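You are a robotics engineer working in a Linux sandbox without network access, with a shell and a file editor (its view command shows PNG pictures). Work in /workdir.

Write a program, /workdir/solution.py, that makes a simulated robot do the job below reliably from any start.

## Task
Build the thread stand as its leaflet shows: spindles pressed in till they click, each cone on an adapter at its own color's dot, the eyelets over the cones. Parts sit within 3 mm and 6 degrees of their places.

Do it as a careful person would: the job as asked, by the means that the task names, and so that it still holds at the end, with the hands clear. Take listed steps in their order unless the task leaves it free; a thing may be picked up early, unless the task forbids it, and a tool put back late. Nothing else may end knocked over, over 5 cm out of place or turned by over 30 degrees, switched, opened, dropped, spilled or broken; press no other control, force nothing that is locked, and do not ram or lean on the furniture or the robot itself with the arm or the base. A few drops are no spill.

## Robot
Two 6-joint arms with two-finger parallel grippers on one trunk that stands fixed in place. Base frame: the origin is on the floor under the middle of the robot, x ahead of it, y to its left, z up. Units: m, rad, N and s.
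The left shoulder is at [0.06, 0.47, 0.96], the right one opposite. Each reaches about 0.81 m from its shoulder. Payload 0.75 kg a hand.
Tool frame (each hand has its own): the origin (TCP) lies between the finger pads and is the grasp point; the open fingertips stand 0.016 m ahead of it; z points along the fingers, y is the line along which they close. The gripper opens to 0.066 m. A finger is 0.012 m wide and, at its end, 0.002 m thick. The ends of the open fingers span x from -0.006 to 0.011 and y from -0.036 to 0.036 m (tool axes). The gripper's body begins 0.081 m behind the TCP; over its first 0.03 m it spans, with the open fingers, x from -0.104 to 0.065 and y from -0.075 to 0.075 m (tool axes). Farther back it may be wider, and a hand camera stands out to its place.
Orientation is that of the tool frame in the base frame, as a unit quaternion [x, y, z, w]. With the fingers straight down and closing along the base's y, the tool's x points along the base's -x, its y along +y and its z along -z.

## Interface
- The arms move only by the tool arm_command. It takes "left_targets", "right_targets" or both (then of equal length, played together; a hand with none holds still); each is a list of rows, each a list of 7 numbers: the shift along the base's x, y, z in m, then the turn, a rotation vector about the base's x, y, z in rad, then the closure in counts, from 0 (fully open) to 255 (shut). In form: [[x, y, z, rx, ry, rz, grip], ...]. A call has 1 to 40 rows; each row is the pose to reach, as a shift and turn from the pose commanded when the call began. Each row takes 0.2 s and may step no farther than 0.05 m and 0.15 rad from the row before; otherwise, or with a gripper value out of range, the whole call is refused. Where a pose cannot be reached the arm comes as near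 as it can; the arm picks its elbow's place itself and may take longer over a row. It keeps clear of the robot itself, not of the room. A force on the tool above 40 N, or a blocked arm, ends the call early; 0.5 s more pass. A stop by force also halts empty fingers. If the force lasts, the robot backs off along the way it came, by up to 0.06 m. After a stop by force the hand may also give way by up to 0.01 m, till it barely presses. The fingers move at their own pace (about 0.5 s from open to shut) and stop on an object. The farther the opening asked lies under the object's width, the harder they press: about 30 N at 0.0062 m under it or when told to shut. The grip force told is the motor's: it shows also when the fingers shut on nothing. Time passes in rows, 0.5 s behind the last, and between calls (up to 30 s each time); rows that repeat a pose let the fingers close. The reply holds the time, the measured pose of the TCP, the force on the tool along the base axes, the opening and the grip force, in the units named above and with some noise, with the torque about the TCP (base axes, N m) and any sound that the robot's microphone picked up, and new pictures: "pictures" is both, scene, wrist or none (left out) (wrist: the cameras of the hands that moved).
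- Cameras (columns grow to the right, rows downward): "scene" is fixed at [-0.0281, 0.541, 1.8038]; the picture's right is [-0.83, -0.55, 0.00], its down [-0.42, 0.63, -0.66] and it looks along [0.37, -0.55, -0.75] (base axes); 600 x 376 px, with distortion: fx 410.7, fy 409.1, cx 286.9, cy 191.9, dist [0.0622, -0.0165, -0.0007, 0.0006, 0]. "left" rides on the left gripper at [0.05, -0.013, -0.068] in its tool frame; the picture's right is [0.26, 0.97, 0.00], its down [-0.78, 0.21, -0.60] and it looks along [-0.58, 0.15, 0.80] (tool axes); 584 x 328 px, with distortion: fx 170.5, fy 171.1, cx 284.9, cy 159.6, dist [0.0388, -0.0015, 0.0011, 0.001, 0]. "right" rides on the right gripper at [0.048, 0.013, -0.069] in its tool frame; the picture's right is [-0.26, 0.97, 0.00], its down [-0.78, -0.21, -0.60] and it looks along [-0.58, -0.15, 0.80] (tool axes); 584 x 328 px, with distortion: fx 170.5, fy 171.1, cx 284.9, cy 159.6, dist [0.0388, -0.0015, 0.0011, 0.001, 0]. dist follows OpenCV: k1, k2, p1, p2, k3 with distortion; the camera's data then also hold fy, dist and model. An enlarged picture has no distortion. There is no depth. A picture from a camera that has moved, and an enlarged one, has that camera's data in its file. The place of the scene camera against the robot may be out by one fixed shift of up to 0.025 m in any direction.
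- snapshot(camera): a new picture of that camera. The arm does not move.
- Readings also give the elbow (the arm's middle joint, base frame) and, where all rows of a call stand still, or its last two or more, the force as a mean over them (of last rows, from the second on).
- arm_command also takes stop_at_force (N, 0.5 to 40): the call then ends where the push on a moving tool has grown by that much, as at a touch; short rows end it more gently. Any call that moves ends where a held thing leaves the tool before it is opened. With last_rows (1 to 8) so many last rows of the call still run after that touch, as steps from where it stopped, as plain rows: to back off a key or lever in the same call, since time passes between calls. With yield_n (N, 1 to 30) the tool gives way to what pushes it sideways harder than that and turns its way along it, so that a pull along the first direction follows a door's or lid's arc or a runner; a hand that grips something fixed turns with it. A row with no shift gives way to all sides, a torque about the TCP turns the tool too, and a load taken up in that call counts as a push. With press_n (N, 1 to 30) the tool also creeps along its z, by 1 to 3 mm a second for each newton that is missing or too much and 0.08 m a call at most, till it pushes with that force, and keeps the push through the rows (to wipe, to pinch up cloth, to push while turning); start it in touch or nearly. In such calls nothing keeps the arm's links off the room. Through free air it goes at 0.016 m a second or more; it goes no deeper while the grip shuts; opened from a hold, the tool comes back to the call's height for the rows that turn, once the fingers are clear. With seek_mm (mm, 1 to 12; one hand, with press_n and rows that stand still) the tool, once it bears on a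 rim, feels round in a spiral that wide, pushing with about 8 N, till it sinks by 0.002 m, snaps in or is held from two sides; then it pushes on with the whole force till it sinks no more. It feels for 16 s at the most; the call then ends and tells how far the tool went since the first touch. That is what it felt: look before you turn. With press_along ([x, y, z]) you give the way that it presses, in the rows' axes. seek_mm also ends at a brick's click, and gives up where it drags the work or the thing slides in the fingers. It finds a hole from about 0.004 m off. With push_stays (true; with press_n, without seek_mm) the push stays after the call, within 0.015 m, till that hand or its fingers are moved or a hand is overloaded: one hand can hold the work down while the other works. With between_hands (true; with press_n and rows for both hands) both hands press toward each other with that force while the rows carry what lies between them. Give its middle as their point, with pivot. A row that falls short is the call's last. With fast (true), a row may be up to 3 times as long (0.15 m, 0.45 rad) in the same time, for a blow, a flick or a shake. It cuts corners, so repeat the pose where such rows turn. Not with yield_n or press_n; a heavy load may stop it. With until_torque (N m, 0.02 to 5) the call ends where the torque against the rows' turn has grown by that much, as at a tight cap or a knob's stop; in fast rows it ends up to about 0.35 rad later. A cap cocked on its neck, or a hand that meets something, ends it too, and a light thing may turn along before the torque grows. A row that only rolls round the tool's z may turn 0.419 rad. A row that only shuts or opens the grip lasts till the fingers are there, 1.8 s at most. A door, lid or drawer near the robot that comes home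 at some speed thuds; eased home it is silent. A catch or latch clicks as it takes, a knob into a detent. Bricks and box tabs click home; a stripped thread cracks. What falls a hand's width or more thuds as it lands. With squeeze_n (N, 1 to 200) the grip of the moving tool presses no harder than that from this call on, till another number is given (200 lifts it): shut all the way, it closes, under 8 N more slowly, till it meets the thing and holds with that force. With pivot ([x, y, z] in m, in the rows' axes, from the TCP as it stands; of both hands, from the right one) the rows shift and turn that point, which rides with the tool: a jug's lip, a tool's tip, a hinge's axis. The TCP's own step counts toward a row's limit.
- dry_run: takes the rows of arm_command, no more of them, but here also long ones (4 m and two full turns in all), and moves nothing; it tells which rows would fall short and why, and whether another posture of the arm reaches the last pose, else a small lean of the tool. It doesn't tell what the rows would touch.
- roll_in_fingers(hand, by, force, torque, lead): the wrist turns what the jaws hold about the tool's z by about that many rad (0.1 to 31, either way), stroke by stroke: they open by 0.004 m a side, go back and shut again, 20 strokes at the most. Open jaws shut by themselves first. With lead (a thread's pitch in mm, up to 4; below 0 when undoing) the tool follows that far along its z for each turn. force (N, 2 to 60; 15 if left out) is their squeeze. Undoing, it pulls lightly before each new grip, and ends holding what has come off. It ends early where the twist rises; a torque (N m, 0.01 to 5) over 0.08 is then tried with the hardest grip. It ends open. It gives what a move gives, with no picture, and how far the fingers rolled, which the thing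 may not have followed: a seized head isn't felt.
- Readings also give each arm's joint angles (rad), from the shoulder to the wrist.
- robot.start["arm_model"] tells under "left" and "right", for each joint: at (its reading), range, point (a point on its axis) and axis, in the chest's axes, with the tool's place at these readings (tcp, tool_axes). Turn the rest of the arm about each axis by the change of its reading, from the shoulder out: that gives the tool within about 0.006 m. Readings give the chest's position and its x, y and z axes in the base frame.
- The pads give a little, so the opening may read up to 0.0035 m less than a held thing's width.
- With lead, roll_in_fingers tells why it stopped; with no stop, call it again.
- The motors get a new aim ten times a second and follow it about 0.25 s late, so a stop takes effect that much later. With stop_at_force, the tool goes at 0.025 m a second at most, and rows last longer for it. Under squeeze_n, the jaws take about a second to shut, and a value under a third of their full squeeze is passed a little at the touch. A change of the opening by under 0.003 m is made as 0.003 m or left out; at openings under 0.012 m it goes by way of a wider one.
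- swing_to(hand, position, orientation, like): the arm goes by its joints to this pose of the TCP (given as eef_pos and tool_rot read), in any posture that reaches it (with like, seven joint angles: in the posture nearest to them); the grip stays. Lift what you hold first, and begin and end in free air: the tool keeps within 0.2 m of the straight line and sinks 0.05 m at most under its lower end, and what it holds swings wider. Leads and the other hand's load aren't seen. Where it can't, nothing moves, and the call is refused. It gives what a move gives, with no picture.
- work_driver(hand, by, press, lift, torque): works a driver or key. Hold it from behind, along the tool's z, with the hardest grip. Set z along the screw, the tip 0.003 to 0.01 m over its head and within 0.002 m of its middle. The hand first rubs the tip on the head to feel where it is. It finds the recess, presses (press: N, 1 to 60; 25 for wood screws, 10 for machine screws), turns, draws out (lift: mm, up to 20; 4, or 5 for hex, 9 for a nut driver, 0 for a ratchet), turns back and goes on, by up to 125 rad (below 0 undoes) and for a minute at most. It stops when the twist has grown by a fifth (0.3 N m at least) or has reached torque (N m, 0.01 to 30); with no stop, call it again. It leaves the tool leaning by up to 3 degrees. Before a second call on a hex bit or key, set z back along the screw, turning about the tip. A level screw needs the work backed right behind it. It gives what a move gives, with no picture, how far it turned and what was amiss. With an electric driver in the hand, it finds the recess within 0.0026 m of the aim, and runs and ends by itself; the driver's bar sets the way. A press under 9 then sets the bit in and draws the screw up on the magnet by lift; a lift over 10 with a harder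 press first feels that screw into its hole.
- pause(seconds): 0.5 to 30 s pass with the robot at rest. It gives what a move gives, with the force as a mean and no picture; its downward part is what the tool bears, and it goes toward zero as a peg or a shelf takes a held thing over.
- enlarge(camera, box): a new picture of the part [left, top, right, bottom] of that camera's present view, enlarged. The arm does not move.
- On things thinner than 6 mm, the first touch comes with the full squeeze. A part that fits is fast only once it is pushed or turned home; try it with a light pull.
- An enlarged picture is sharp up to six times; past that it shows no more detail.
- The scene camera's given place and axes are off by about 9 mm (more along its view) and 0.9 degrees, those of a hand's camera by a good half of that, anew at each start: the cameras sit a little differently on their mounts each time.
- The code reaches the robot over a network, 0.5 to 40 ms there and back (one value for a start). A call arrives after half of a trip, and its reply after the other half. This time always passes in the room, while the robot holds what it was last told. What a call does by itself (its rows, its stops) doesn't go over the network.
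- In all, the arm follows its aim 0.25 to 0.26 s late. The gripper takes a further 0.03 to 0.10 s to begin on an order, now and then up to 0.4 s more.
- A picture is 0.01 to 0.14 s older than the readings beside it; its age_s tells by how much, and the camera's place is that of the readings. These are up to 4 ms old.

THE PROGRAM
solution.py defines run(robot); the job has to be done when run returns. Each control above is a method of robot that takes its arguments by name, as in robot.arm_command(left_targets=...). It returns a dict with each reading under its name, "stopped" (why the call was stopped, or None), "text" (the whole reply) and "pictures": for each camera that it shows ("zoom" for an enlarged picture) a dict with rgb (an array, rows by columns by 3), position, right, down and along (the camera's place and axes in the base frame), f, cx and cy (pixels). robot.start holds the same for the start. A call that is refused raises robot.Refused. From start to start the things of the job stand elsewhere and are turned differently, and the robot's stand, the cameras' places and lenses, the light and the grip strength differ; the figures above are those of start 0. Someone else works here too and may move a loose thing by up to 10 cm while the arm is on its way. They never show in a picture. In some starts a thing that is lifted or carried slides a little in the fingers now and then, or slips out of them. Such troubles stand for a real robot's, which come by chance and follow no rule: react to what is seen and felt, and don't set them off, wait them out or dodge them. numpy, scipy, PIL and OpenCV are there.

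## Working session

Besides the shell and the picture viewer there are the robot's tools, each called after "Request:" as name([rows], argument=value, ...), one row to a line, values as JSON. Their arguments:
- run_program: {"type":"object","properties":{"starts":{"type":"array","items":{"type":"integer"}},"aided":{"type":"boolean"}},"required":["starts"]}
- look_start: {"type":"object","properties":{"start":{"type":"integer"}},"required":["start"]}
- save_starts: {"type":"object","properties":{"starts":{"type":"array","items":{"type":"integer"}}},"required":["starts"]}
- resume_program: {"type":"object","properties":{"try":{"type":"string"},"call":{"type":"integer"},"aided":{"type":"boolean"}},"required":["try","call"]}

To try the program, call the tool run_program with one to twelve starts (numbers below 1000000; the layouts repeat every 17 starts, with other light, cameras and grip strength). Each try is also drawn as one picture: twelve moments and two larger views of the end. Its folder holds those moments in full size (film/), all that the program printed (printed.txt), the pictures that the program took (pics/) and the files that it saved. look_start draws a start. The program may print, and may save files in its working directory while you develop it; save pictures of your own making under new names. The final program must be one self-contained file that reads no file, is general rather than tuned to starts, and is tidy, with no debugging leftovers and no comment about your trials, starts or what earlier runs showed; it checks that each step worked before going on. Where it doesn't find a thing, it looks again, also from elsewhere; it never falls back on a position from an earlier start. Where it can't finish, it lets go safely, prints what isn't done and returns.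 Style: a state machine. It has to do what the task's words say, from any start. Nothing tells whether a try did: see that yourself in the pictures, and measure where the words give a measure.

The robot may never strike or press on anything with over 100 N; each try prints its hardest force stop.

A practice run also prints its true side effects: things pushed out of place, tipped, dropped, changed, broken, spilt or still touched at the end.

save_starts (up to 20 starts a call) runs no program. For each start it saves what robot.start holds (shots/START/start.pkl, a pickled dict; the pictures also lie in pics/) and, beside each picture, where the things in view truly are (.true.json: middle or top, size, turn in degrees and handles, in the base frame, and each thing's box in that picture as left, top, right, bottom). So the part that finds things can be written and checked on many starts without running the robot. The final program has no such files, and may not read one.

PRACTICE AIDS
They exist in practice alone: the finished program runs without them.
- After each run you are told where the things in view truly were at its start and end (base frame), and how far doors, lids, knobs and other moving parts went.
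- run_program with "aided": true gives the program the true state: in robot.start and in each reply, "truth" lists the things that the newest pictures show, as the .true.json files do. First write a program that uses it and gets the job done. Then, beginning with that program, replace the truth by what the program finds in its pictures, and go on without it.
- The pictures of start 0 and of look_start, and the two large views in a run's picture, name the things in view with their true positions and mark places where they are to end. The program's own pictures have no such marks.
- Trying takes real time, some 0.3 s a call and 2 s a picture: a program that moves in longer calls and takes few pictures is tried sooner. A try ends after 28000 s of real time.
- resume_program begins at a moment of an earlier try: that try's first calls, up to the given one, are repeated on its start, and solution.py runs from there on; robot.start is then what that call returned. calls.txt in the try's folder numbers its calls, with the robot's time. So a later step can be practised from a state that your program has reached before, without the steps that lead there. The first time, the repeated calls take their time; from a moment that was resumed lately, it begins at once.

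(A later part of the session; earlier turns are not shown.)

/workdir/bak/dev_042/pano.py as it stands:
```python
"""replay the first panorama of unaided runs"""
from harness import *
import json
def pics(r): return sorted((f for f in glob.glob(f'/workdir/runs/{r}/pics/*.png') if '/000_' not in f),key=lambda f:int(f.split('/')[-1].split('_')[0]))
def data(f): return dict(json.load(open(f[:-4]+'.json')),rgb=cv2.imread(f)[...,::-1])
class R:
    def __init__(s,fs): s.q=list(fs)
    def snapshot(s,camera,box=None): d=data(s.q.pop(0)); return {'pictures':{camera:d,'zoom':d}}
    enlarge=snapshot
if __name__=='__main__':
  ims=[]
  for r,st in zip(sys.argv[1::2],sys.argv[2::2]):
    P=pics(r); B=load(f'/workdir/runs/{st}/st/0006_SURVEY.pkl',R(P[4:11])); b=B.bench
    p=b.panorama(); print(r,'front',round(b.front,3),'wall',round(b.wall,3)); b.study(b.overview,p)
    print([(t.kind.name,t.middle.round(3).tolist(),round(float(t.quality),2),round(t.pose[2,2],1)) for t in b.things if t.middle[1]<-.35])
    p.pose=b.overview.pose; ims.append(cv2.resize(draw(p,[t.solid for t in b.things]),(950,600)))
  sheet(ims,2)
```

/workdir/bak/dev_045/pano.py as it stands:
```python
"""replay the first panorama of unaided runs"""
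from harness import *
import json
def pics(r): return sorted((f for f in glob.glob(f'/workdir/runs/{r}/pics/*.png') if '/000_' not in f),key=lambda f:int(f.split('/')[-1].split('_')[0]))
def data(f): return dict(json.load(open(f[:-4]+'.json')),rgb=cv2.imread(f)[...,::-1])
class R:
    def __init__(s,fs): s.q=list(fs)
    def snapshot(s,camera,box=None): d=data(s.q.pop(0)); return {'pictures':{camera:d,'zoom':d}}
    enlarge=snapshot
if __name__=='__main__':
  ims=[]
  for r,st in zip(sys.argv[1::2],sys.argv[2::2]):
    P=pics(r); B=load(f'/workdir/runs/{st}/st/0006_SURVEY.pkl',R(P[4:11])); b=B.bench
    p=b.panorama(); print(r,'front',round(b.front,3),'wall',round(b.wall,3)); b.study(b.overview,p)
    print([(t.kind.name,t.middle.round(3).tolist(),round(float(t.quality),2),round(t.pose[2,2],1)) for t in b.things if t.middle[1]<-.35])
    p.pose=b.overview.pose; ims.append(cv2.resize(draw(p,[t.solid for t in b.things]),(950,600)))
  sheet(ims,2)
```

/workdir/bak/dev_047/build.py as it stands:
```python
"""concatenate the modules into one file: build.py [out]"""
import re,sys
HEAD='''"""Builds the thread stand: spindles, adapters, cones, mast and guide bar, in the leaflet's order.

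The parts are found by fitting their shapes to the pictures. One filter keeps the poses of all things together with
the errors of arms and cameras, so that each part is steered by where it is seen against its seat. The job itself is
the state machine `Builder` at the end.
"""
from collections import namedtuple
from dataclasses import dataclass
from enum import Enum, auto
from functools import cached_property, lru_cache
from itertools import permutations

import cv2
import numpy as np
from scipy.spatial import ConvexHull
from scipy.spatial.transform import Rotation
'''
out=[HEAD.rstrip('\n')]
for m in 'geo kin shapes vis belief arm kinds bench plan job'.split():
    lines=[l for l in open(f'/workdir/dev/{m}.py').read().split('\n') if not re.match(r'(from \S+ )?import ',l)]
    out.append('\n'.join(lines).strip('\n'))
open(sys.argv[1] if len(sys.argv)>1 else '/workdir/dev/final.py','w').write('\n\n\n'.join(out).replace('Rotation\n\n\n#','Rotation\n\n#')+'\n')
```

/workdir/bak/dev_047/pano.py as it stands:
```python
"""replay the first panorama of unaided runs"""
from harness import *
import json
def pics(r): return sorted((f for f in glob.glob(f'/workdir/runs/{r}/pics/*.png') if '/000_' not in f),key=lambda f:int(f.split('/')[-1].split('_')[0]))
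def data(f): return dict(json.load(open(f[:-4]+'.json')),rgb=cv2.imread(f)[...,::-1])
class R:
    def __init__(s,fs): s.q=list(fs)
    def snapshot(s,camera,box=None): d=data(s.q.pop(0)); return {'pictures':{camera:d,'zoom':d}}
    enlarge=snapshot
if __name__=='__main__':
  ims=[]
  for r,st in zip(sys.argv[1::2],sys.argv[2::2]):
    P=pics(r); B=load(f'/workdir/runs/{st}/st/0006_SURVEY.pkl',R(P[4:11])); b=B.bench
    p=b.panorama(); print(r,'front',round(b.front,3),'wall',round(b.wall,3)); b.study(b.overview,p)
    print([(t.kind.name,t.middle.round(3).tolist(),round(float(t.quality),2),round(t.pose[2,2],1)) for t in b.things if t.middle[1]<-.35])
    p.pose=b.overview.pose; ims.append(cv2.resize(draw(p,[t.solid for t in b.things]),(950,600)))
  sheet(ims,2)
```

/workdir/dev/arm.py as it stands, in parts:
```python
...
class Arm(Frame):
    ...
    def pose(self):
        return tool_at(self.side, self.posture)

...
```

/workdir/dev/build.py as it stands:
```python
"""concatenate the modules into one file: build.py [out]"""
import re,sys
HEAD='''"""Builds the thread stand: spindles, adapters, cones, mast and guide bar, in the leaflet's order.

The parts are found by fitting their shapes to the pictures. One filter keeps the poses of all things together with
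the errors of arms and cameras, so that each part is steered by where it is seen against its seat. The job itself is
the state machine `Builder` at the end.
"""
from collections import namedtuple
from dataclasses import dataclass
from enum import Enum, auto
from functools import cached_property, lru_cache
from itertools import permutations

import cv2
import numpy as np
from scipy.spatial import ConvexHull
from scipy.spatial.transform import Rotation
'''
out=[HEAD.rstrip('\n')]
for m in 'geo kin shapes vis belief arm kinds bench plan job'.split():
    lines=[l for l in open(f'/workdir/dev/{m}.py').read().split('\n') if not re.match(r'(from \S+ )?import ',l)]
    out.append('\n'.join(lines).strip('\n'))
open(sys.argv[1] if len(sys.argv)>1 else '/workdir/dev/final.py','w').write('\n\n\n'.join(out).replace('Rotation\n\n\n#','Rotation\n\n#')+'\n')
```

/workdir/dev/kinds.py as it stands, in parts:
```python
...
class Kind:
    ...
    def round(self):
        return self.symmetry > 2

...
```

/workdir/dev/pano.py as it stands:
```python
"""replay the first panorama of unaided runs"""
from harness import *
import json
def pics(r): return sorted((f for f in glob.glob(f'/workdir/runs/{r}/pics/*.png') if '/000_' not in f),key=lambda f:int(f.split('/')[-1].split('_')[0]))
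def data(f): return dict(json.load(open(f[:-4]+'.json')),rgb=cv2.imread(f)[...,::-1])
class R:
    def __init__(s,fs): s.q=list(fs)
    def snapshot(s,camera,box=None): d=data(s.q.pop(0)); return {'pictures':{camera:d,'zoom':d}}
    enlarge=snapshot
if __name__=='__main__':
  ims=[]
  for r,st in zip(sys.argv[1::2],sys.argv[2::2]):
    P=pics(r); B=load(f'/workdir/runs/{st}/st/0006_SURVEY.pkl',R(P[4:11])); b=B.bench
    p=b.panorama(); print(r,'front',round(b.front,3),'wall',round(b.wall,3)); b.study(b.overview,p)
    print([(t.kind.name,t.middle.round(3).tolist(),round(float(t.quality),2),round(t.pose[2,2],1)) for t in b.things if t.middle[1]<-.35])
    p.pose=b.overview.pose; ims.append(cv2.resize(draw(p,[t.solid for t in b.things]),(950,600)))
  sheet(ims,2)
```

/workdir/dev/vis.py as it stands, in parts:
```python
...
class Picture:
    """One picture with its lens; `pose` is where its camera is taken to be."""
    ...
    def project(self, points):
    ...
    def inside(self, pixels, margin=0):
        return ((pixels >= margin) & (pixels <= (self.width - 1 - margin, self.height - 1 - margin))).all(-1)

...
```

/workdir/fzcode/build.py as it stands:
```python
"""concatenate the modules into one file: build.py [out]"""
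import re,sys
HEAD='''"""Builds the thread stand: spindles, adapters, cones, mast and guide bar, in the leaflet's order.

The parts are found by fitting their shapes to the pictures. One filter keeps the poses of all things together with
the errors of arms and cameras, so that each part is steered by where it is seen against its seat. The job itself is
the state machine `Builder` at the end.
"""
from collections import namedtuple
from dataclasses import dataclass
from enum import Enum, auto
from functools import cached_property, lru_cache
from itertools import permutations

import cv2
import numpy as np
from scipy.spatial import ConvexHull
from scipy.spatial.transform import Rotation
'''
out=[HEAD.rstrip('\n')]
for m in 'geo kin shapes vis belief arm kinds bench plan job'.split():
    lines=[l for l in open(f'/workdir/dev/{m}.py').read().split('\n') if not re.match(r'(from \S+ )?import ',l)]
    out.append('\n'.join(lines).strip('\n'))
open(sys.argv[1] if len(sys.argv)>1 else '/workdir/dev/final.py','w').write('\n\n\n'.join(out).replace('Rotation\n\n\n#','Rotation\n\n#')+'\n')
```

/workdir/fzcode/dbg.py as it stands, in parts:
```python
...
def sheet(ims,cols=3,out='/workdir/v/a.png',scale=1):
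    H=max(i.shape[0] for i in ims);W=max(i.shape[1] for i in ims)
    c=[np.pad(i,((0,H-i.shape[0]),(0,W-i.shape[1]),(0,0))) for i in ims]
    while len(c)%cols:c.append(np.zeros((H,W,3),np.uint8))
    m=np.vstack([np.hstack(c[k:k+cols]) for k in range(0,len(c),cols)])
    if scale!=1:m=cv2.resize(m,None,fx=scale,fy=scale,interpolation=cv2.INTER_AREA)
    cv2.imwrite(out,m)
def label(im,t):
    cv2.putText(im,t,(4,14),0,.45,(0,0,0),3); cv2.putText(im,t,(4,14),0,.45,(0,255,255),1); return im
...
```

```bash
cd /workdir/dev; python build.py /workdir/solution.py; cd ..; awk 'length>120' solution.py; wc -l solution.py; python -c "import solution; print('ok')"; diff bak/solution_v4.py solution.py; cp solution.py bak/solution_v5.py; mkdir -p bak/dev_047; cp dev/*.py bak/dev_047/; ls runs | tail -3
```

```text
2499 solution.py
ok
286c286
< TABLE = 0.909
---
> TABLE, TABLE_DEPTH = 0.909, 0.505
412c412
< PAINTS = {"table": ((0.00, 0.00, 0.0), (0.26, 0.10, 0.9)), "wood": ((0.02, -0.15, 0.4), (0.28, 0.095, 0.55)),
---
> PAINTS = {"table": ((0.00, 0.00, -0.1), (0.26, 0.17, 1.3)), "wood": ((0.02, -0.15, 0.4), (0.28, 0.095, 0.55)),
453c453
<         bare = (x > 0.3) & (x < 0.7) & (np.abs(y) < 0.6) & (tone[..., 0] > 0.5) & (np.abs(tone[..., 1]) < 0.1)
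---
>         bare = (x > 0.3) & (x < 0.7) & (np.abs(y) < 0.6) & (tone[..., 0] > 0.5) & (np.abs(tone[..., 1]) < 0.2)
1239c1239
<         bare = (camera.develop(whole).likeness("table") > 0.5).astype(np.uint8)
---
>         bare = (cv2.blur(camera.develop(whole).likeness("table"), (3, 3)) > 0.5).astype(np.uint8)
1254c1254,1255
<             self.front, self.back = np.percentile(x[near], (0.7, 99))
---
>             self.front = np.percentile(x[near], 0.7)
>             self.back = self.front + TABLE_DEPTH
1960a1962
>     presses: int = 0
2121a2124
>         step.presses += 1
2230,2231c2233,2234
<         caught = not self.step.clicks or self.fitter.clicked or self.setbacks > 1 and self.height < 0.6 * MM
<         plumb = self.step.name != "bar" or self.setbacks > 1 or self.lean > -1.5 * MM
---
>         caught = not self.step.clicks or self.fitter.clicked or self.step.presses > 1 and self.height < 0.6 * MM
>         plumb = self.step.name != "bar" or self.step.presses > 2 or self.lean > -1.5 * MM
045_start609
046_start601
046_start607
```

Request:
run_program(starts=[610,611,612,613,614,615,616,617,618,619])

```text
start 610: the program ran to its end; ended at 1016 s after 630 calls; force stops 0; side effects: none; picture: runs/047_start610/film.png
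truly, at the start (base frame, m): thread stand base middle [0.499, -0.165, 0.928], turned -86.0 degrees; cone adapter middle [0.323, -0.042, 0.922], turned 101.0 degrees; red thread cone middle [0.34, -0.456, 0.95], turned 90.0 degrees; cone adapter middle [0.391, -0.149, 0.922], turned -56.0 degrees; yellow thread cone middle [0.458, -0.403, 0.95], turned -116.0 degrees; cone adapter middle [0.338, -0.178, 0.922], turned -75.0 degrees; green thread cone middle [0.362, -0.331, 0.95], turned -138.0 degrees; cone adapter middle [0.353, -0.243, 0.922], turned -165.0 degrees; blue thread cone middle [0.425, -0.495, 0.95], turned -72.0 degrees; flat mast middle [0.365, 0.025, 0.994], turned -92.0 degrees; thread guide bar middle [0.536, -0.445, 0.917], turned -90.0 degrees; cone spindle middle [0.424, 0.295, 0.922], turned 177.0 degrees; cone spindle middle [0.331, 0.212, 0.922], turned -159.0 degrees; cone spindle middle [0.308, 0.131, 0.922], turned 179.0 degrees; cone spindle middle [0.4, 0.017, 0.922], turned -138.0 degrees; spindle rack middle [0.369, 0.142, 0.923], turned -92.0 degrees
truly, at the end (base frame, m): thread stand base middle [0.499, -0.165, 0.928], turned -86.0 degrees; red thread cone middle [0.477, -0.068, 0.972], turned -176.0 degrees; yellow thread cone middle [0.482, -0.133, 0.972], turned -97.0 degrees; green thread cone middle [0.488, -0.198, 0.972], turned -133.0 degrees; blue thread cone middle [0.491, -0.265, 0.972], turned -52.0 degrees; flat mast middle [0.533, -0.163, 0.994], turned -87.0 degrees; thread guide bar middle [0.511, -0.164, 1.063], turned -86.0 degrees
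truly, parts that move: bobbins drawer slides from 0 (shut) to 135 (open) mm: -0 at the start, -0 to -0 on the way, -0 at the end; glue drawer slides from 0 (shut) to 320 (open) mm: 0 at the start, 0 to 0 on the way, 0 at the end; spares drawer slides from 0 (shut) to 320 (open) mm: 0 at the start, 0 to 0 on the way, 0 at the end; odds drawer slides from 0 (shut) to 320 (open) mm: 0 at the start, 0 to 0 on the way, 0 at the end
hand_over: the spindle is not where it was
hand_over: there is no free way for the right hand
the thread stand is built

start 611: the program ran to its end; ended at 823 s after 570 calls; force stops 0; side effects: none; picture: runs/047_start611/film.png
truly, at the start (base frame, m): thread stand base middle [0.512, -0.216, 0.928], turned -87.0 degrees; cone adapter middle [0.36, -0.062, 0.922], turned -110.0 degrees; red thread cone middle [0.357, -0.533, 0.95], turned 26.0 degrees; cone adapter middle [0.42, -0.224, 0.922], turned -107.0 degrees; yellow thread cone middle [0.444, -0.402, 0.95], turned -109.0 degrees; cone adapter middle [0.336, -0.155, 0.922], turned -41.0 degrees; green thread cone middle [0.365, -0.448, 0.95], turned -97.0 degrees; cone adapter middle [0.355, -0.288, 0.922], turned 52.0 degrees; blue thread cone middle [0.461, -0.5, 0.95], turned -5.0 degrees; flat mast middle [0.417, 0.023, 0.994], turned -85.0 degrees; thread guide bar middle [0.542, -0.519, 0.917], turned -92.0 degrees; cone spindle middle [0.357, 0.224, 0.922], turned -143.0 degrees; cone spindle middle [0.401, 0.192, 0.963], turned -85.0 degrees; cone spindle middle [0.407, 0.135, 0.963], turned -85.0 degrees; cone spindle middle [0.339, -0.015, 0.922], turned 71.0 degrees; red thread drawer middle [0.717, 0.543, 1.086], slid to 0.0 (shut 0.0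, open 0.135)
truly, at the end (base frame, m): thread stand base middle [0.512, -0.216, 0.928], turned -87.0 degrees; cone adapter middle [0.504, -0.315, 0.944], turned -136.0 degrees; red thread cone middle [0.491, -0.117, 0.972], turned 46.0 degrees; yellow thread cone middle [0.496, -0.184, 0.972], turned -90.0 degrees; green thread cone middle [0.499, -0.249, 0.972], turned -63.0 degrees; blue thread cone middle [0.504, -0.315, 0.972], turned 14.0 degrees; flat mast middle [0.546, -0.213, 0.994], turned -87.0 degrees; thread guide bar middle [0.524, -0.215, 1.063], turned -87.0 degrees; cone spindle middle [0.504, -0.315, 0.954], turned 159.0 degrees
truly, parts that move: red thread drawer slides from 0 (shut) to 135 (open) mm: 0 at the start, 0 to 0 on the way, 0 at the end; glue drawer slides from 0 (shut) to 320 (open) mm: 0 at the start, 0 to 0 on the way, 0 at the end; spares drawer slides from 0 (shut) to 320 (open) mm: 0 at the start, 0 to 0 on the way, 0 at the end
check_seat: the spindle is not home
pick: the adapter is not where it was
the thread stand is built

start 612: the program ran to its end; ended at 801 s after 531 calls; force stops 0; side effects: none; picture: runs/047_start612/film.png
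truly, at the start (base frame, m): thread stand base middle [0.54, -0.229, 0.928], turned -80.0 degrees; cone adapter middle [0.544, -0.033, 0.922], turned -39.0 degrees; red thread cone middle [0.484, -0.613, 0.95], turned 161.0 degrees; cone adapter middle [0.424, -0.166, 0.922], turned 99.0 degrees; yellow thread cone middle [0.495, -0.42, 0.95], turned -93.0 degrees; cone adapter middle [0.429, -0.25, 0.922], turned 44.0 degrees; green thread cone middle [0.424, -0.451, 0.95], turned 1.0 degrees; cone adapter middle [0.395, -0.323, 0.922], turned -99.0 degrees; blue thread cone middle [0.491, -0.503, 0.95], turned -83.0 degrees; flat mast middle [0.414, -0.01, 0.994], turned -104.0 degrees; thread guide bar middle [0.594, -0.57, 0.917], turned -92.0 degrees; cone spindle middle [0.481, 0.269, 0.922], turned 104.0 degrees; cone spindle middle [0.511, 0.154, 0.922], turned -130.0 degrees; cone spindle middle [0.441, 0.099, 0.963], turned -104.0 degrees; cone spindle middle [0.427, 0.042, 0.963], turned -104.0 degrees; red thread drawer middle [0.767, 0.543, 1.086], slid to 0.0 (shut 0.0, open 0.135)
truly, at the end (base frame, m): thread stand base middle [0.54, -0.229, 0.928], turned -80.0 degrees; cone adapter middle [0.543, -0.329, 0.944], turned -73.0 degrees; red thread cone middle [0.508, -0.134, 0.972], turned -116.0 degrees; cone adapter middle [0.52, -0.199, 0.944], turned 124.0 degrees; yellow thread cone middle [0.52, -0.2, 0.972], turned -68.0 degrees; green thread cone middle [0.532, -0.265, 0.972], turned 26.0 degrees; blue thread cone middle [0.544, -0.329, 0.972], turned -73.0 degrees; flat mast middle [0.573, -0.223, 0.994], turned -80.0 degrees; thread guide bar middle [0.553, -0.227, 1.063], turned -80.0 degrees; cone spindle middle [0.543, -0.329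, 0.954], turned -113.0 degrees
truly, parts that move: red thread drawer slides from 0 (shut) to 135 (open) mm: 0 at the start, 0 to 0 on the way, 0 at the end; glue drawer slides from 0 (shut) to 320 (open) mm: 0 at the start, 0 to 0 on the way, 0 at the end; spares drawer slides from 0 (shut) to 320 (open) mm: 0 at the start, 0 to 0 on the way, 0 at the end
the thread stand is built

start 613: the program ran to its end; ended at 1063 s after 661 calls; force stops 0; side effects: none; picture: runs/047_start613/film.png
truly, at the start (base frame, m): thread stand base middle [0.542, -0.17, 0.928], turned -102.0 degrees; cone adapter middle [0.523, 0.014, 0.922], turned 115.0 degrees; red thread cone middle [0.398, -0.437, 0.95], turned 126.0 degrees; cone adapter middle [0.434, -0.079, 0.922], turned -108.0 degrees; yellow thread cone middle [0.503, -0.355, 0.95], turned -90.0 degrees; cone adapter middle [0.394, -0.191, 0.922], turned -69.0 degrees; green thread cone middle [0.475, -0.418, 0.95], turned 5.0 degrees; cone adapter middle [0.39, -0.305, 0.922], turned -101.0 degrees; blue thread cone middle [0.468, -0.546, 0.95], turned 144.0 degrees; flat mast middle [0.426, 0.025, 0.994], turned -91.0 degrees; thread guide bar middle [0.581, -0.486, 0.917], turned -86.0 degrees; cone spindle middle [0.431, 0.317, 0.941], turned 69.0 degrees; cone spindle middle [0.483, 0.232, 0.922], turned 126.0 degrees; cone spindle middle [0.39, 0.107, 0.922], turned -33.0 degrees; cone spindle middle [0.372, 0.088, 0.922], turned 56.0 degrees; spindle rack middle [0.428, 0.143, 0.923], turned -91.0 degrees
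truly, at the end (base frame, m): thread stand base middle [0.542, -0.17, 0.928], turned -102.0 degrees; cone adapter middle [0.507, -0.264, 0.944], turned 178.0 degrees; red thread cone middle [0.547, -0.069, 0.972], turned -161.0 degrees; yellow thread cone middle [0.535, -0.134, 0.972], turned -87.0 degrees; green thread cone middle [0.52, -0.199, 0.972], turned 38.0 degrees; blue thread cone middle [0.507, -0.263, 0.972], turned -169.0 degrees; flat mast middle [0.575, -0.177, 0.994], turned -102.0 degrees; thread guide bar middle [0.554, -0.172, 1.063], turned -102.0 degrees; cone spindle middle [0.507, -0.264, 0.954], turned -39.0 degrees
truly, parts that move: glue drawer slides from 0 (shut) to 320 (open) mm: 0 at the start, 0 to 0 on the way, 0 at the end; spares drawer slides from 0 (shut) to 320 (open) mm: 0 at the start, 0 to 0 on the way, 0 at the end
check_seat: the bar is not home
the thread stand is built

start 614: the program ran to its end; ended at 865 s after 532 calls; force stops 0; side effects: none; picture: runs/047_start614/film.png
truly, at the start (base frame, m): thread stand base middle [0.54, -0.176, 0.928], turned -99.0 degrees; cone adapter middle [0.402, -0.078, 0.922], turned 47.0 degrees; red thread cone middle [0.412, -0.542, 0.95], turned -87.0 degrees; cone adapter middle [0.415, -0.136, 0.922], turned -108.0 degrees; yellow thread cone middle [0.505, -0.363, 0.95], turned -65.0 degrees; cone adapter middle [0.431, -0.212, 0.922], turned 117.0 degrees; green thread cone middle [0.428, -0.418, 0.95], turned 83.0 degrees; cone adapter middle [0.42, -0.282, 0.922], turned -129.0 degrees; blue thread cone middle [0.503, -0.485, 0.95], turned 153.0 degrees; flat mast middle [0.425, 0.019, 0.994], turned -92.0 degrees; thread guide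 bar middle [0.596, -0.438, 0.917], turned -91.0 degrees; cone spindle middle [0.493, 0.186, 0.922], turned -44.0 degrees; cone spindle middle [0.43, 0.189, 0.963], turned -92.0 degrees; cone spindle middle [0.477, 0.142, 0.934], turned -27.0 degrees; cone spindle middle [0.508, 0.096, 0.922], turned -18.0 degrees; pin dish middle [0.66, 0.28, 0.93], turned 90.0 degrees
truly, at the end (base frame, m): thread stand base middle [0.54, -0.176, 0.928], turned -99.0 degrees; red thread cone middle [0.542, -0.075, 0.972], turned -35.0 degrees; yellow thread cone middle [0.533, -0.14, 0.972], turned -43.0 degrees; green thread cone middle [0.522, -0.205, 0.972], turned 107.0 degrees; blue thread cone middle [0.512, -0.271, 0.972], turned 175.0 degrees; flat mast middle [0.574, -0.181, 0.994], turned -99.0 degrees; thread guide bar middle [0.553, -0.177, 1.063], turned -99.0 degrees; cone spindle middle [0.542, -0.076, 0.954], turned 110.0 degrees; cone spindle middle [0.511, -0.272, 0.954], turned 161.0 degrees
truly, parts that move: glue drawer slides from 0 (shut) to 320 (open) mm: 0 at the start, 0 to 0 on the way, 0 at the end; spares drawer slides from 0 (shut) to 320 (open) mm: 0 at the start, 0 to 0 on the way, 0 at the end
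the thread stand is built

start 615: the program ran to its end; ended at 859 s after 545 calls; force stops 0; side effects: none; picture: runs/047_start615/film.png
truly, at the start (base frame, m): thread stand base middle [0.477, -0.184, 0.928], turned -91.0 degrees; cone adapter middle [0.34, -0.17, 0.922], turned 45.0 degrees; red thread cone middle [0.383, -0.574, 0.95], turned 101.0 degrees; cone adapter middle [0.353, -0.032, 0.922], turned -10.0 degrees; yellow thread cone middle [0.436, -0.39, 0.95], turned -93.0 degrees; cone adapter middle [0.377, -0.327, 0.922], turned -7.0 degrees; green thread cone middle [0.333, -0.468, 0.95], turned -147.0 degrees; cone adapter middle [0.328, -0.337, 0.922], turned -67.0 degrees; blue thread cone middle [0.455, -0.5, 0.95], turned -174.0 degrees; flat mast middle [0.387, 0.03, 0.994], turned -91.0 degrees; thread guide bar middle [0.536, -0.445, 0.917], turned -90.0 degrees; cone spindle middle [0.428, 0.29, 0.922], turned 37.0 degrees; cone spindle middle [0.39, 0.199, 0.963], turned -91.0 degrees; cone spindle middle [0.435, 0.154, 0.935], turned 4.0 degrees; cone spindle middle [0.43, 0.013, 0.922], turned 71.0 degrees; spindle rack middle [0.389, 0.148, 0.923], turned -91.0 degrees
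truly, at the end (base frame, m): thread stand base middle [0.477, -0.184, 0.928], turned -91.0 degrees; red thread cone middle [0.466, -0.085, 0.972], turned -139.0 degrees; cone adapter middle [0.461, -0.283, 0.944], turned 20.0 degrees; yellow thread cone middle [0.465, -0.15, 0.972], turned -63.0 degrees; green thread cone middle [0.463, -0.218, 0.972], turned -117.0 degrees; blue thread cone middle [0.46, -0.282, 0.972], turned -145.0 degrees; flat mast middle [0.511, -0.185, 0.994], turned -91.0 degrees; thread guide bar middle [0.49, -0.185, 1.063], turned -91.0 degrees; cone spindle middle [0.465, -0.085, 0.954], turned -121.0 degrees; cone spindle middle [0.464, -0.151, 0.954], turned 50.0 degrees; cone spindle middle [0.461, -0.283, 0.954], turned -80.0 degrees
truly, parts that move: glue drawer slides from 0 (shut) to 320 (open) mm: 0 at the start, 0 to 0 on the way, 0 at the end; spares drawer slides from 0 (shut) to 320 (open) mm: 0 at the start, 0 to 0 on the way, 0 at the end
the thread stand is built

start 616: the program ran to its end; ended at 1002 s after 659 calls; force stops 0; side effects: none; picture: runs/047_start616/film.png
truly, at the start (base frame, m): thread stand base middle [0.528, -0.176, 0.928], turned -95.0 degrees; cone adapter middle [0.42, -0.046, 0.922], turned 164.0 degrees; red thread cone middle [0.399, -0.44, 0.95], turned 140.0 degrees; cone adapter middle [0.423, -0.124, 0.922], turned 42.0 degrees; yellow thread cone middle [0.489, -0.404, 0.95], turned -149.0 degrees; cone adapter middle [0.41, -0.177, 0.922], turned -119.0 degrees; green thread cone middle [0.408, -0.351, 0.95], turned 59.0 degrees; cone adapter middle [0.416, -0.244, 0.922], turned -5.0 degrees; blue thread cone middle [0.482, -0.563, 0.95],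 turned 98.0 degrees; flat mast middle [0.506, 0.063, 0.994], turned -83.0 degrees; thread guide bar middle [0.586, -0.445, 0.917], turned -90.0 degrees; cone spindle middle [0.477, 0.289, 0.963], turned -83.0 degrees; cone spindle middle [0.45, 0.139, 0.922], turned -124.0 degrees; cone spindle middle [0.573, 0.151, 0.922], turned -20.0 degrees; cone spindle middle [0.433, 0.018, 0.922], turned -170.0 degrees; red thread drawer middle [0.767, 0.593, 1.086], slid to 0.0 (shut 0.0, open 0.135)
truly, at the end (base frame, m): thread stand base middle [0.528, -0.176, 0.928], turned -95.0 degrees; cone adapter middle [0.511, -0.208, 0.944], turned 160.0 degrees; red thread cone middle [0.523, -0.077, 0.972], turned -180.0 degrees; cone adapter middle [0.522, -0.077, 0.944], turned 23.0 degrees; yellow thread cone middle [0.517, -0.142, 0.972], turned -124.0 degrees; green thread cone middle [0.511, -0.207, 0.972], turned 70.0 degrees; cone adapter middle [0.507, -0.274, 0.944], turned 18.0 degrees; blue thread cone middle [0.508, -0.274, 0.972], turned 168.0 degrees; flat mast middle [0.562, -0.179, 0.994], turned -95.0 degrees; thread guide bar middle [0.541, -0.177, 1.063], turned -95.0 degrees; cone spindle middle [0.506, -0.274, 0.954], turned -153.0 degrees; cone spindle middle [0.517, -0.142, 0.954], turned 81.0 degrees; cone spindle middle [0.512, -0.208, 0.954], turned -122.0 degrees; cone spindle middle [0.523, -0.076, 0.954], turned -124.0 degrees
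truly, parts that move: red thread drawer slides from 0 (shut) to 135 (open) mm: 0 at the start, 0 to 0 on the way, 0 at the end; glue drawer slides from 0 (shut) to 320 (open) mm: 0 at the start, 0 to 0 on the way, 0 at the end; spares drawer slides from 0 (shut) to 320 (open) mm: 0 at the start, 0 to 0 on the way, 0 at the end
check_seat: the spindle is not home
the thread stand is built

start 617: the program ran to its end; ended at 820 s after 530 calls; force stops 0; side effects: none; picture: runs/047_start617/film.png
truly, at the start (base frame, m): thread stand base middle [0.57, -0.19, 0.928], turned -90.0 degrees; cone adapter middle [0.484, -0.054, 0.922], turned 112.0 degrees; red thread cone middle [0.479, -0.47, 0.95], turned -81.0 degrees; cone adapter middle [0.47, -0.152, 0.922], turned -99.0 degrees; yellow thread cone middle [0.531, -0.395, 0.95], turned -63.0 degrees; cone adapter middle [0.462, -0.2, 0.922], turned -3.0 degrees; green thread cone middle [0.436, -0.32, 0.95], turned 142.0 degrees; cone adapter middle [0.48, -0.251, 0.922], turned -98.0 degrees; blue thread cone middle [0.56, -0.508, 0.95], turned -68.0 degrees; flat mast middle [0.51, 0.057, 0.994], turned -79.0 degrees; thread guide bar middle [0.636, -0.445, 0.917], turned -90.0 degrees; cone spindle middle [0.517, 0.26, 0.935], turned -24.0 degrees; cone spindle middle [0.478, 0.224, 0.963], turned -79.0 degrees; cone spindle middle [0.456, 0.118, 0.934], turned -158.0 degrees; cone spindle middle [0.548, 0.02, 0.922], turned 163.0 degrees; spindle rack middle [0.488, 0.173, 0.923], turned -79.0 degrees
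truly, at the end (base frame, m): thread stand base middle [0.57, -0.19, 0.928], turned -90.0 degrees; red thread cone middle [0.556, -0.093, 0.972], turned -51.0 degrees; yellow thread cone middle [0.555, -0.158, 0.972], turned -48.0 degrees; green thread cone middle [0.557, -0.222, 0.972], turned 157.0 degrees; blue thread cone middle [0.555, -0.288, 0.972], turned -54.0 degrees; flat mast middle [0.604, -0.19, 0.994], turned -90.0 degrees; thread guide bar middle [0.582, -0.19, 1.063], turned -90.0 degrees; cone spindle middle [0.556, -0.223, 0.954], turned 104.0 degrees
truly, parts that move: glue drawer slides from 0 (shut) to 320 (open) mm: 0 at the start, 0 to 0 on the way, 0 at the end; spares drawer slides from 0 (shut) to 320 (open) mm: 0 at the start, 0 to 0 on the way, 0 at the end
the thread stand is built

start 618: the program ran to its end; ended at 1017 s after 689 calls; force stops 0; side effects: none; picture: runs/047_start618/film.png
truly, at the start (base frame, m): thread stand base middle [0.509, -0.286, 0.928], turned -99.0 degrees; cone adapter middle [0.373, -0.211, 0.922], turned -44.0 degrees; red thread cone middle [0.379, -0.547, 0.95], turned -4.0 degrees; cone adapter middle [0.381, -0.155, 0.922], turned 173.0 degrees; yellow thread cone middle [0.45, -0.513, 0.95], turned -89.0 degrees; cone adapter middle [0.4, -0.3, 0.922], turned -83.0 degrees; green thread cone middle [0.369, -0.432, 0.95], turned 17.0 degrees; cone adapter middle [0.354, -0.286, 0.922], turned -113.0 degrees; blue thread cone middle [0.378, -0.644, 0.95], turned -169.0 degrees; flat mast middle [0.375, -0.078, 0.994], turned -90.0 degrees; thread guide bar middle [0.535, -0.569, 0.917], turned -93.0 degrees; cone spindle middle [0.421, 0.19, 0.922], turned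 -161.0 degrees; cone spindle middle [0.416, 0.047, 0.935], turned -10.0 degrees; cone spindle middle [0.336, 0.017, 0.922], turned -120.0 degrees; cone spindle middle [0.328, -0.033, 0.922], turned 170.0 degrees; red thread drawer middle [0.717, 0.493, 1.086], slid to 0.0 (shut 0.0, open 0.135)
truly, at the end (base frame, m): thread stand base middle [0.509, -0.286, 0.928], turned -99.0 degrees; cone adapter middle [0.48, -0.382, 0.944], turned -68.0 degrees; red thread cone middle [0.51, -0.185, 0.972], turned 75.0 degrees; cone adapter middle [0.51, -0.186, 0.944], turned 151.0 degrees; yellow thread cone middle [0.5, -0.25, 0.972], turned -64.0 degrees; green thread cone middle [0.492, -0.316, 0.972], turned 38.0 degrees; blue thread cone middle [0.48, -0.383, 0.972], turned -132.0 degrees; flat mast middle [0.542, -0.291, 0.994], turned -98.0 degrees; thread guide bar middle [0.521, -0.288, 1.063], turned -98.0 degrees; cone spindle middle [0.5, -0.251, 0.954], turned -107.0 degrees; cone spindle middle [0.51, -0.186, 0.954], turned -99.0 degrees; cone spindle middle [0.49, -0.316, 0.954], turned 141.0 degrees; cone spindle middle [0.48, -0.382, 0.954], turned -27.0 degrees
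truly, parts that move: red thread drawer slides from 0 (shut) to 135 (open) mm: 0 at the start, 0 to 0 on the way, 0 at the end; glue drawer slides from 0 (shut) to 320 (open) mm: 0 at the start, 0 to 0 on the way, 0 at the end; spares drawer slides from 0 (shut) to 320 (open) mm: 0 at the start, 0 to 0 on the way, 0 at the end
pick: the right hand was stopped
line_up: the mast does not go on
the thread stand is built

start 619: the program ran to its end; ended at 1378 s after 801 calls; force stops 0; side effects: threads mast on the floor; picture: runs/047_start619/film.png
truly, at the start (base frame, m): thread stand base middle [0.534, -0.19, 0.928], turned -93.0 degrees; red thread cone middle [0.426, -0.5, 0.95], turned -23.0 degrees; cone adapter middle [0.438, -0.142, 0.922], turned 59.0 degrees; yellow thread cone middle [0.487, -0.384, 0.95], turned -16.0 degrees; cone adapter middle [0.432, -0.213, 0.922], turned 114.0 degrees; green thread cone middle [0.402, -0.413, 0.95], turned 25.0 degrees; cone adapter middle [0.437, -0.293, 0.922], turned 73.0 degrees; blue thread cone middle [0.509, -0.528, 0.95], turned -156.0 degrees; flat mast middle [0.412, 0.06, 0.994], turned -96.0 degrees; thread guide bar middle [0.586, -0.445, 0.917], turned -90.0 degrees; cone spindle middle [0.482, 0.316, 0.922], turned 12.0 degrees; cone spindle middle [0.43, 0.229, 0.963], turned -96.0 degrees; cone spindle middle [0.459, 0.1, 0.922], turned -46.0 degrees; cone spindle middle [0.458, 0.032, 0.922], turned 146.0 degrees; spindle rack middle [0.424, 0.177, 0.923], turned -96.0 degrees; spool of red thread middle [0.53, 0.11, 0.93], turned 90.0 degrees
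truly, at the end (base frame, m): thread stand base middle [0.534, -0.19, 0.928], turned -93.0 degrees; red thread cone middle [0.524, -0.091, 0.972], turned 20.0 degrees; yellow thread cone middle [0.523, -0.156, 0.972], turned 41.0 degrees; green thread cone middle [0.519, -0.222, 0.972], turned 38.0 degrees; blue thread cone middle [0.516, -0.289, 0.972], turned -113.0 degrees; thread guide bar middle [0.586, -0.445, 0.917], turned -90.0 degrees
truly, parts that move: glue drawer slides from 0 (shut) to 320 (open) mm: 0 at the start, 0 to 0 on the way, -0 at the end; odds drawer slides from 0 (shut) to 320 (open) mm: 0 at the start, 0 to 0 on the way, 0 at the end; spares drawer slides from 0 (shut) to 320 (open) mm: 0 at the start, 0 to 0 on the way, 0 at the end
pick: the spindle is not where it was
pick: the fingers closed to 0.0 mm
make_room: no mast is within sight and reach
make_room: no mast is within sight and reach
make_room: no mast is within sight and reach
make_room: no mast is within sight and reach
make_room: no mast is within sight and reach
make_room: no mast is within sight and reach
make_room: no mast is within sight and reach
make_room: no mast is within sight and reach
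make_room: no mast is within sight and reach
not fitted: mast, bar
```

View /workdir/runs/047_start619/film.png

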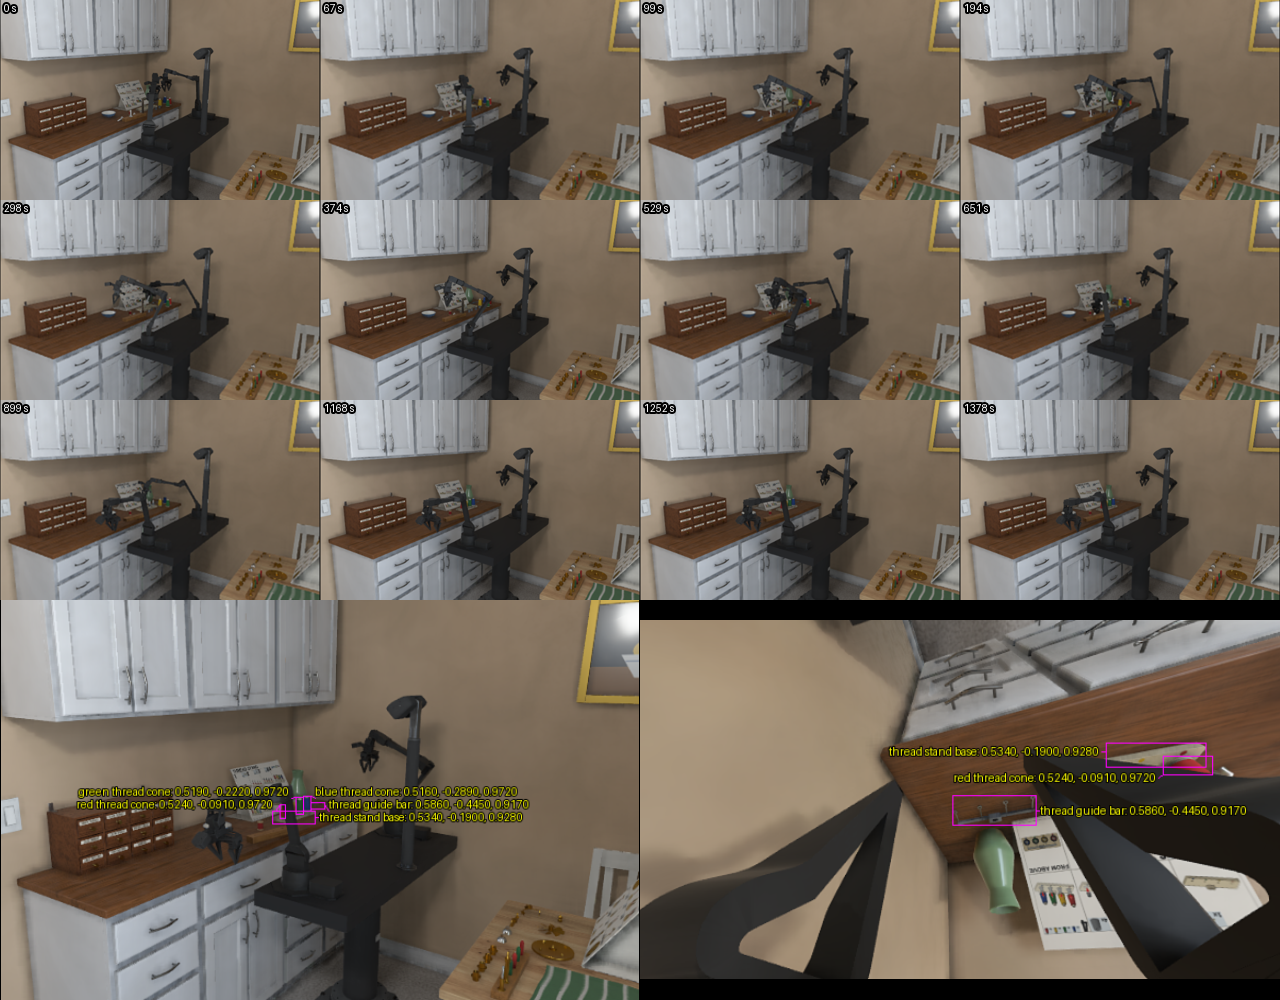

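```bash
cd /workdir; cmp solution.py bak/solution_v5.py && echo same; cat runs/047_start619/printed.txt | head -5; ls runs/047_start619; wc -l runs/047_start619/calls.txt; sed -n '515,610p' runs/047_start619/calls.txt | awk '{printf "%s:%s:%s ",$1,$2,substr($4,1,3)}'; echo; ls runs/047_start619/pics | grep png | awk -F_ '$1>500 && $1<680' | tr '\n' ' '
```

```text
same
pick: the spindle is not where it was
pick: the fingers closed to 0.0 mm
make_room: no mast is within sight and reach
make_room: no mast is within sight and reach
make_room: no mast is within sight and reach
calls.txt
film
film.png
pics
printed.txt
solution.py
801 runs/047_start619/calls.txt
515:954.5:arm 516:954.5:enl 517:956.2:arm 518:956.2:enl 519:957.9:arm 520:957.9:enl 521:959.5:arm 522:960.9:arm 523:962.2:arm 524:962.2:enl 525:963.3:arm 526:964.2:arm 527:966.3:arm 528:966.3:enl 529:970.4:arm 530:971.3:arm 531:971.3:sna 532:973.7:arm 533:973.8:enl 534:975.9:arm 535:977.0:arm 536:978.9:arm 537:978.9:enl 538:983.5:arm 539:983.5:enl 540:984.5:sna 541:984.8:enl 542:984.9:enl 543:986.5:arm 544:988.3:arm 545:991.0:arm 546:991.0:enl 547:992.6:arm 548:992.6:enl 549:994.1:arm 550:994.1:enl 551:995.7:arm 552:997.0:arm 553:998.3:arm 554:998.3:enl 555:999.4:arm 556:1000.3:arm 557:1002.4:arm 558:1002.4:enl 559:1007.3:arm 560:1008.2:arm 561:1008.2:sna 562:1010.4:arm 563:1010.4:enl 564:1012.5:arm 565:1013.9:arm 566:1015.0:arm 567:1016.9:arm 568:1016.9:enl 569:1021.3:arm 570:1021.3:enl 571:1022.2:sna 572:1022.4:enl 573:1022.5:enl 574:1023.9:arm 575:1025.6:arm 576:1028.4:arm 577:1028.4:enl 578:1030.0:arm 579:1030.0:enl 580:1031.5:arm 581:1031.5:enl 582:1033.0:arm 583:1034.4:arm 584:1035.7:arm 585:1035.7:enl 586:1036.6:arm 587:1037.8:arm 588:1039.9:arm 589:1039.9:enl 590:1044.0:arm 591:1044.0:sna 592:1044.1:enl 593:1044.1:enl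 594:1044.1:enl 595:1044.1:enl 596:1044.1:enl 597:1044.2:enl 598:1048.0:arm 599:1054.6:arm 600:1054.6:enl 601:1055.1:sna 602:1058.2:arm 603:1058.2:enl 604:1059.0:sna 605:1067.7:arm 606:1068.8:arm 607:1070.4:arm 608:1070.4:enl 609:1071.1:sna 610:1074.2:arm 
502_right.png 504_zoom.png 508_zoom.png 511_zoom.png 512_right.png 513_zoom.png 514_zoom.png 518_zoom.png 520_zoom.png 522_zoom.png 524_zoom.png 529_zoom.png 533_zoom.png 536_right.png 538_zoom.png 542_zoom.png 544_zoom.png 545_right.png 546_zoom.png 547_zoom.png 552_zoom.png 554_zoom.png 556_zoom.png 558_zoom.png 560_zoom.png 564_zoom.png 568_zoom.png 571_right.png 573_zoom.png 577_zoom.png 579_zoom.png 580_right.png 581_zoom.png 582_zoom.png 586_zoom.png 588_zoom.png 590_zoom.png 595_zoom.png 599_zoom.png 602_right.png 604_zoom.png 609_zoom.png 611_zoom.png 612_right.png 613_zoom.png 614_zoom.png 618_zoom.png 620_zoom.png 622_zoom.png 626_zoom.png 630_zoom.png 632_scene.png 633_zoom.png 634_zoom.png 635_zoom.png 636_zoom.png 637_zoom.png 638_zoom.png 641_zoom.png 642_left.png 644_zoom.png 645_left.png 649_zoom.png 650_right.png 652_zoom.png 653_right.png 655_zoom.png 656_right.png 658_scene.png 659_zoom.png 660_zoom.png 661_zoom.png 662_zoom.png 663_zoom.png 664_zoom.png 667_zoom.png 668_left.png 670_zoom.png 671_left.png 676_zoom.png 677_right.png 679_zoom.png 
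```

```bash
cd /workdir/dev; ls ../runs/047_start619/film; cat > z9.py <<'E'
from pano import *
r='047_start619'; P=pics(r)
calls=[l.split() for l in open(f'/workdir/runs/{r}/calls.txt') if l[0].isdigit()]
shots=[c for c in calls if c[3]!='arm_command']
M=np.array([.412,.06,.99]); ims=[]
for c,f in zip(shots,P):
    d=data(f); p=Picture(d); q=p.project(M[None])[0]; dist=np.linalg.norm(M-p.eye)
    if (M-p.eye)@p.pose[:3,2]>0 and p.inside(q[None],10)[0] and float(c[1])<float(sys.argv[2]) and float(c[1])>float(sys.argv[1]):
        h=int(max(.13*p.f[0]/dist,30)); im=cv2.getRectSubPix(np.ascontiguousarray(d['rgb'][...,::-1]),(2*h,2*h),tuple(map(float,q)))
        ims.append(label(cv2.resize(im,(170,170)),f"{f.split('/')[-1][:5]} {c[1]}"))
print(len(ims)); k=max(1,-(-len(ims)//48)); sheet(ims[::k],8)
E
python z9.py 0 760
```

```text
00_0s.png
01_67s.png
02_99s.png
03_194s.png
04_298s.png
05_374s.png
06_529s.png
07_651s.png
08_899s.png
09_1168s.png
10_1252s.png
11_1378s.png
60
```

View /workdir/v/a.png

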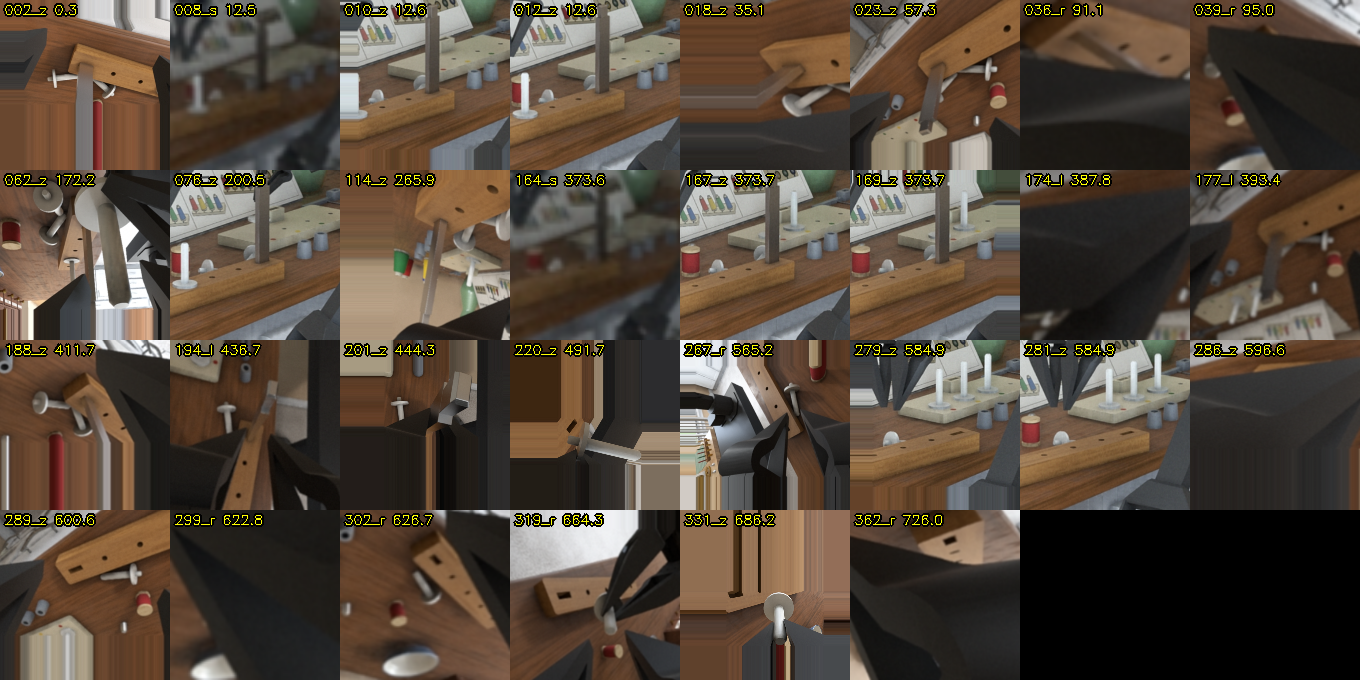

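```bash
cd /workdir/dev; cat > z10.py <<'E'
from pano import *
r=sys.argv[1]; P=pics(r)
calls=[l.split() for l in open(f'/workdir/runs/{r}/calls.txt') if l[0].isdigit()]
shots=[c for c in calls if c[3]!='arm_command']; ims=[]
for c,f in zip(shots,P):
    if float(sys.argv[2])<float(c[1])<float(sys.argv[3]):
        d=data(f); ims.append(label(cv2.resize(np.ascontiguousarray(d['rgb'][...,::-1]),(440,250)),f"{f.split('/')[-1][:5]} {c[1]} {np.round(d['position'],2)}"))
print(len(ims)); sheet(ims[:15],3)
E
python z10.py 047_start619 430 500
```

```text
9
```

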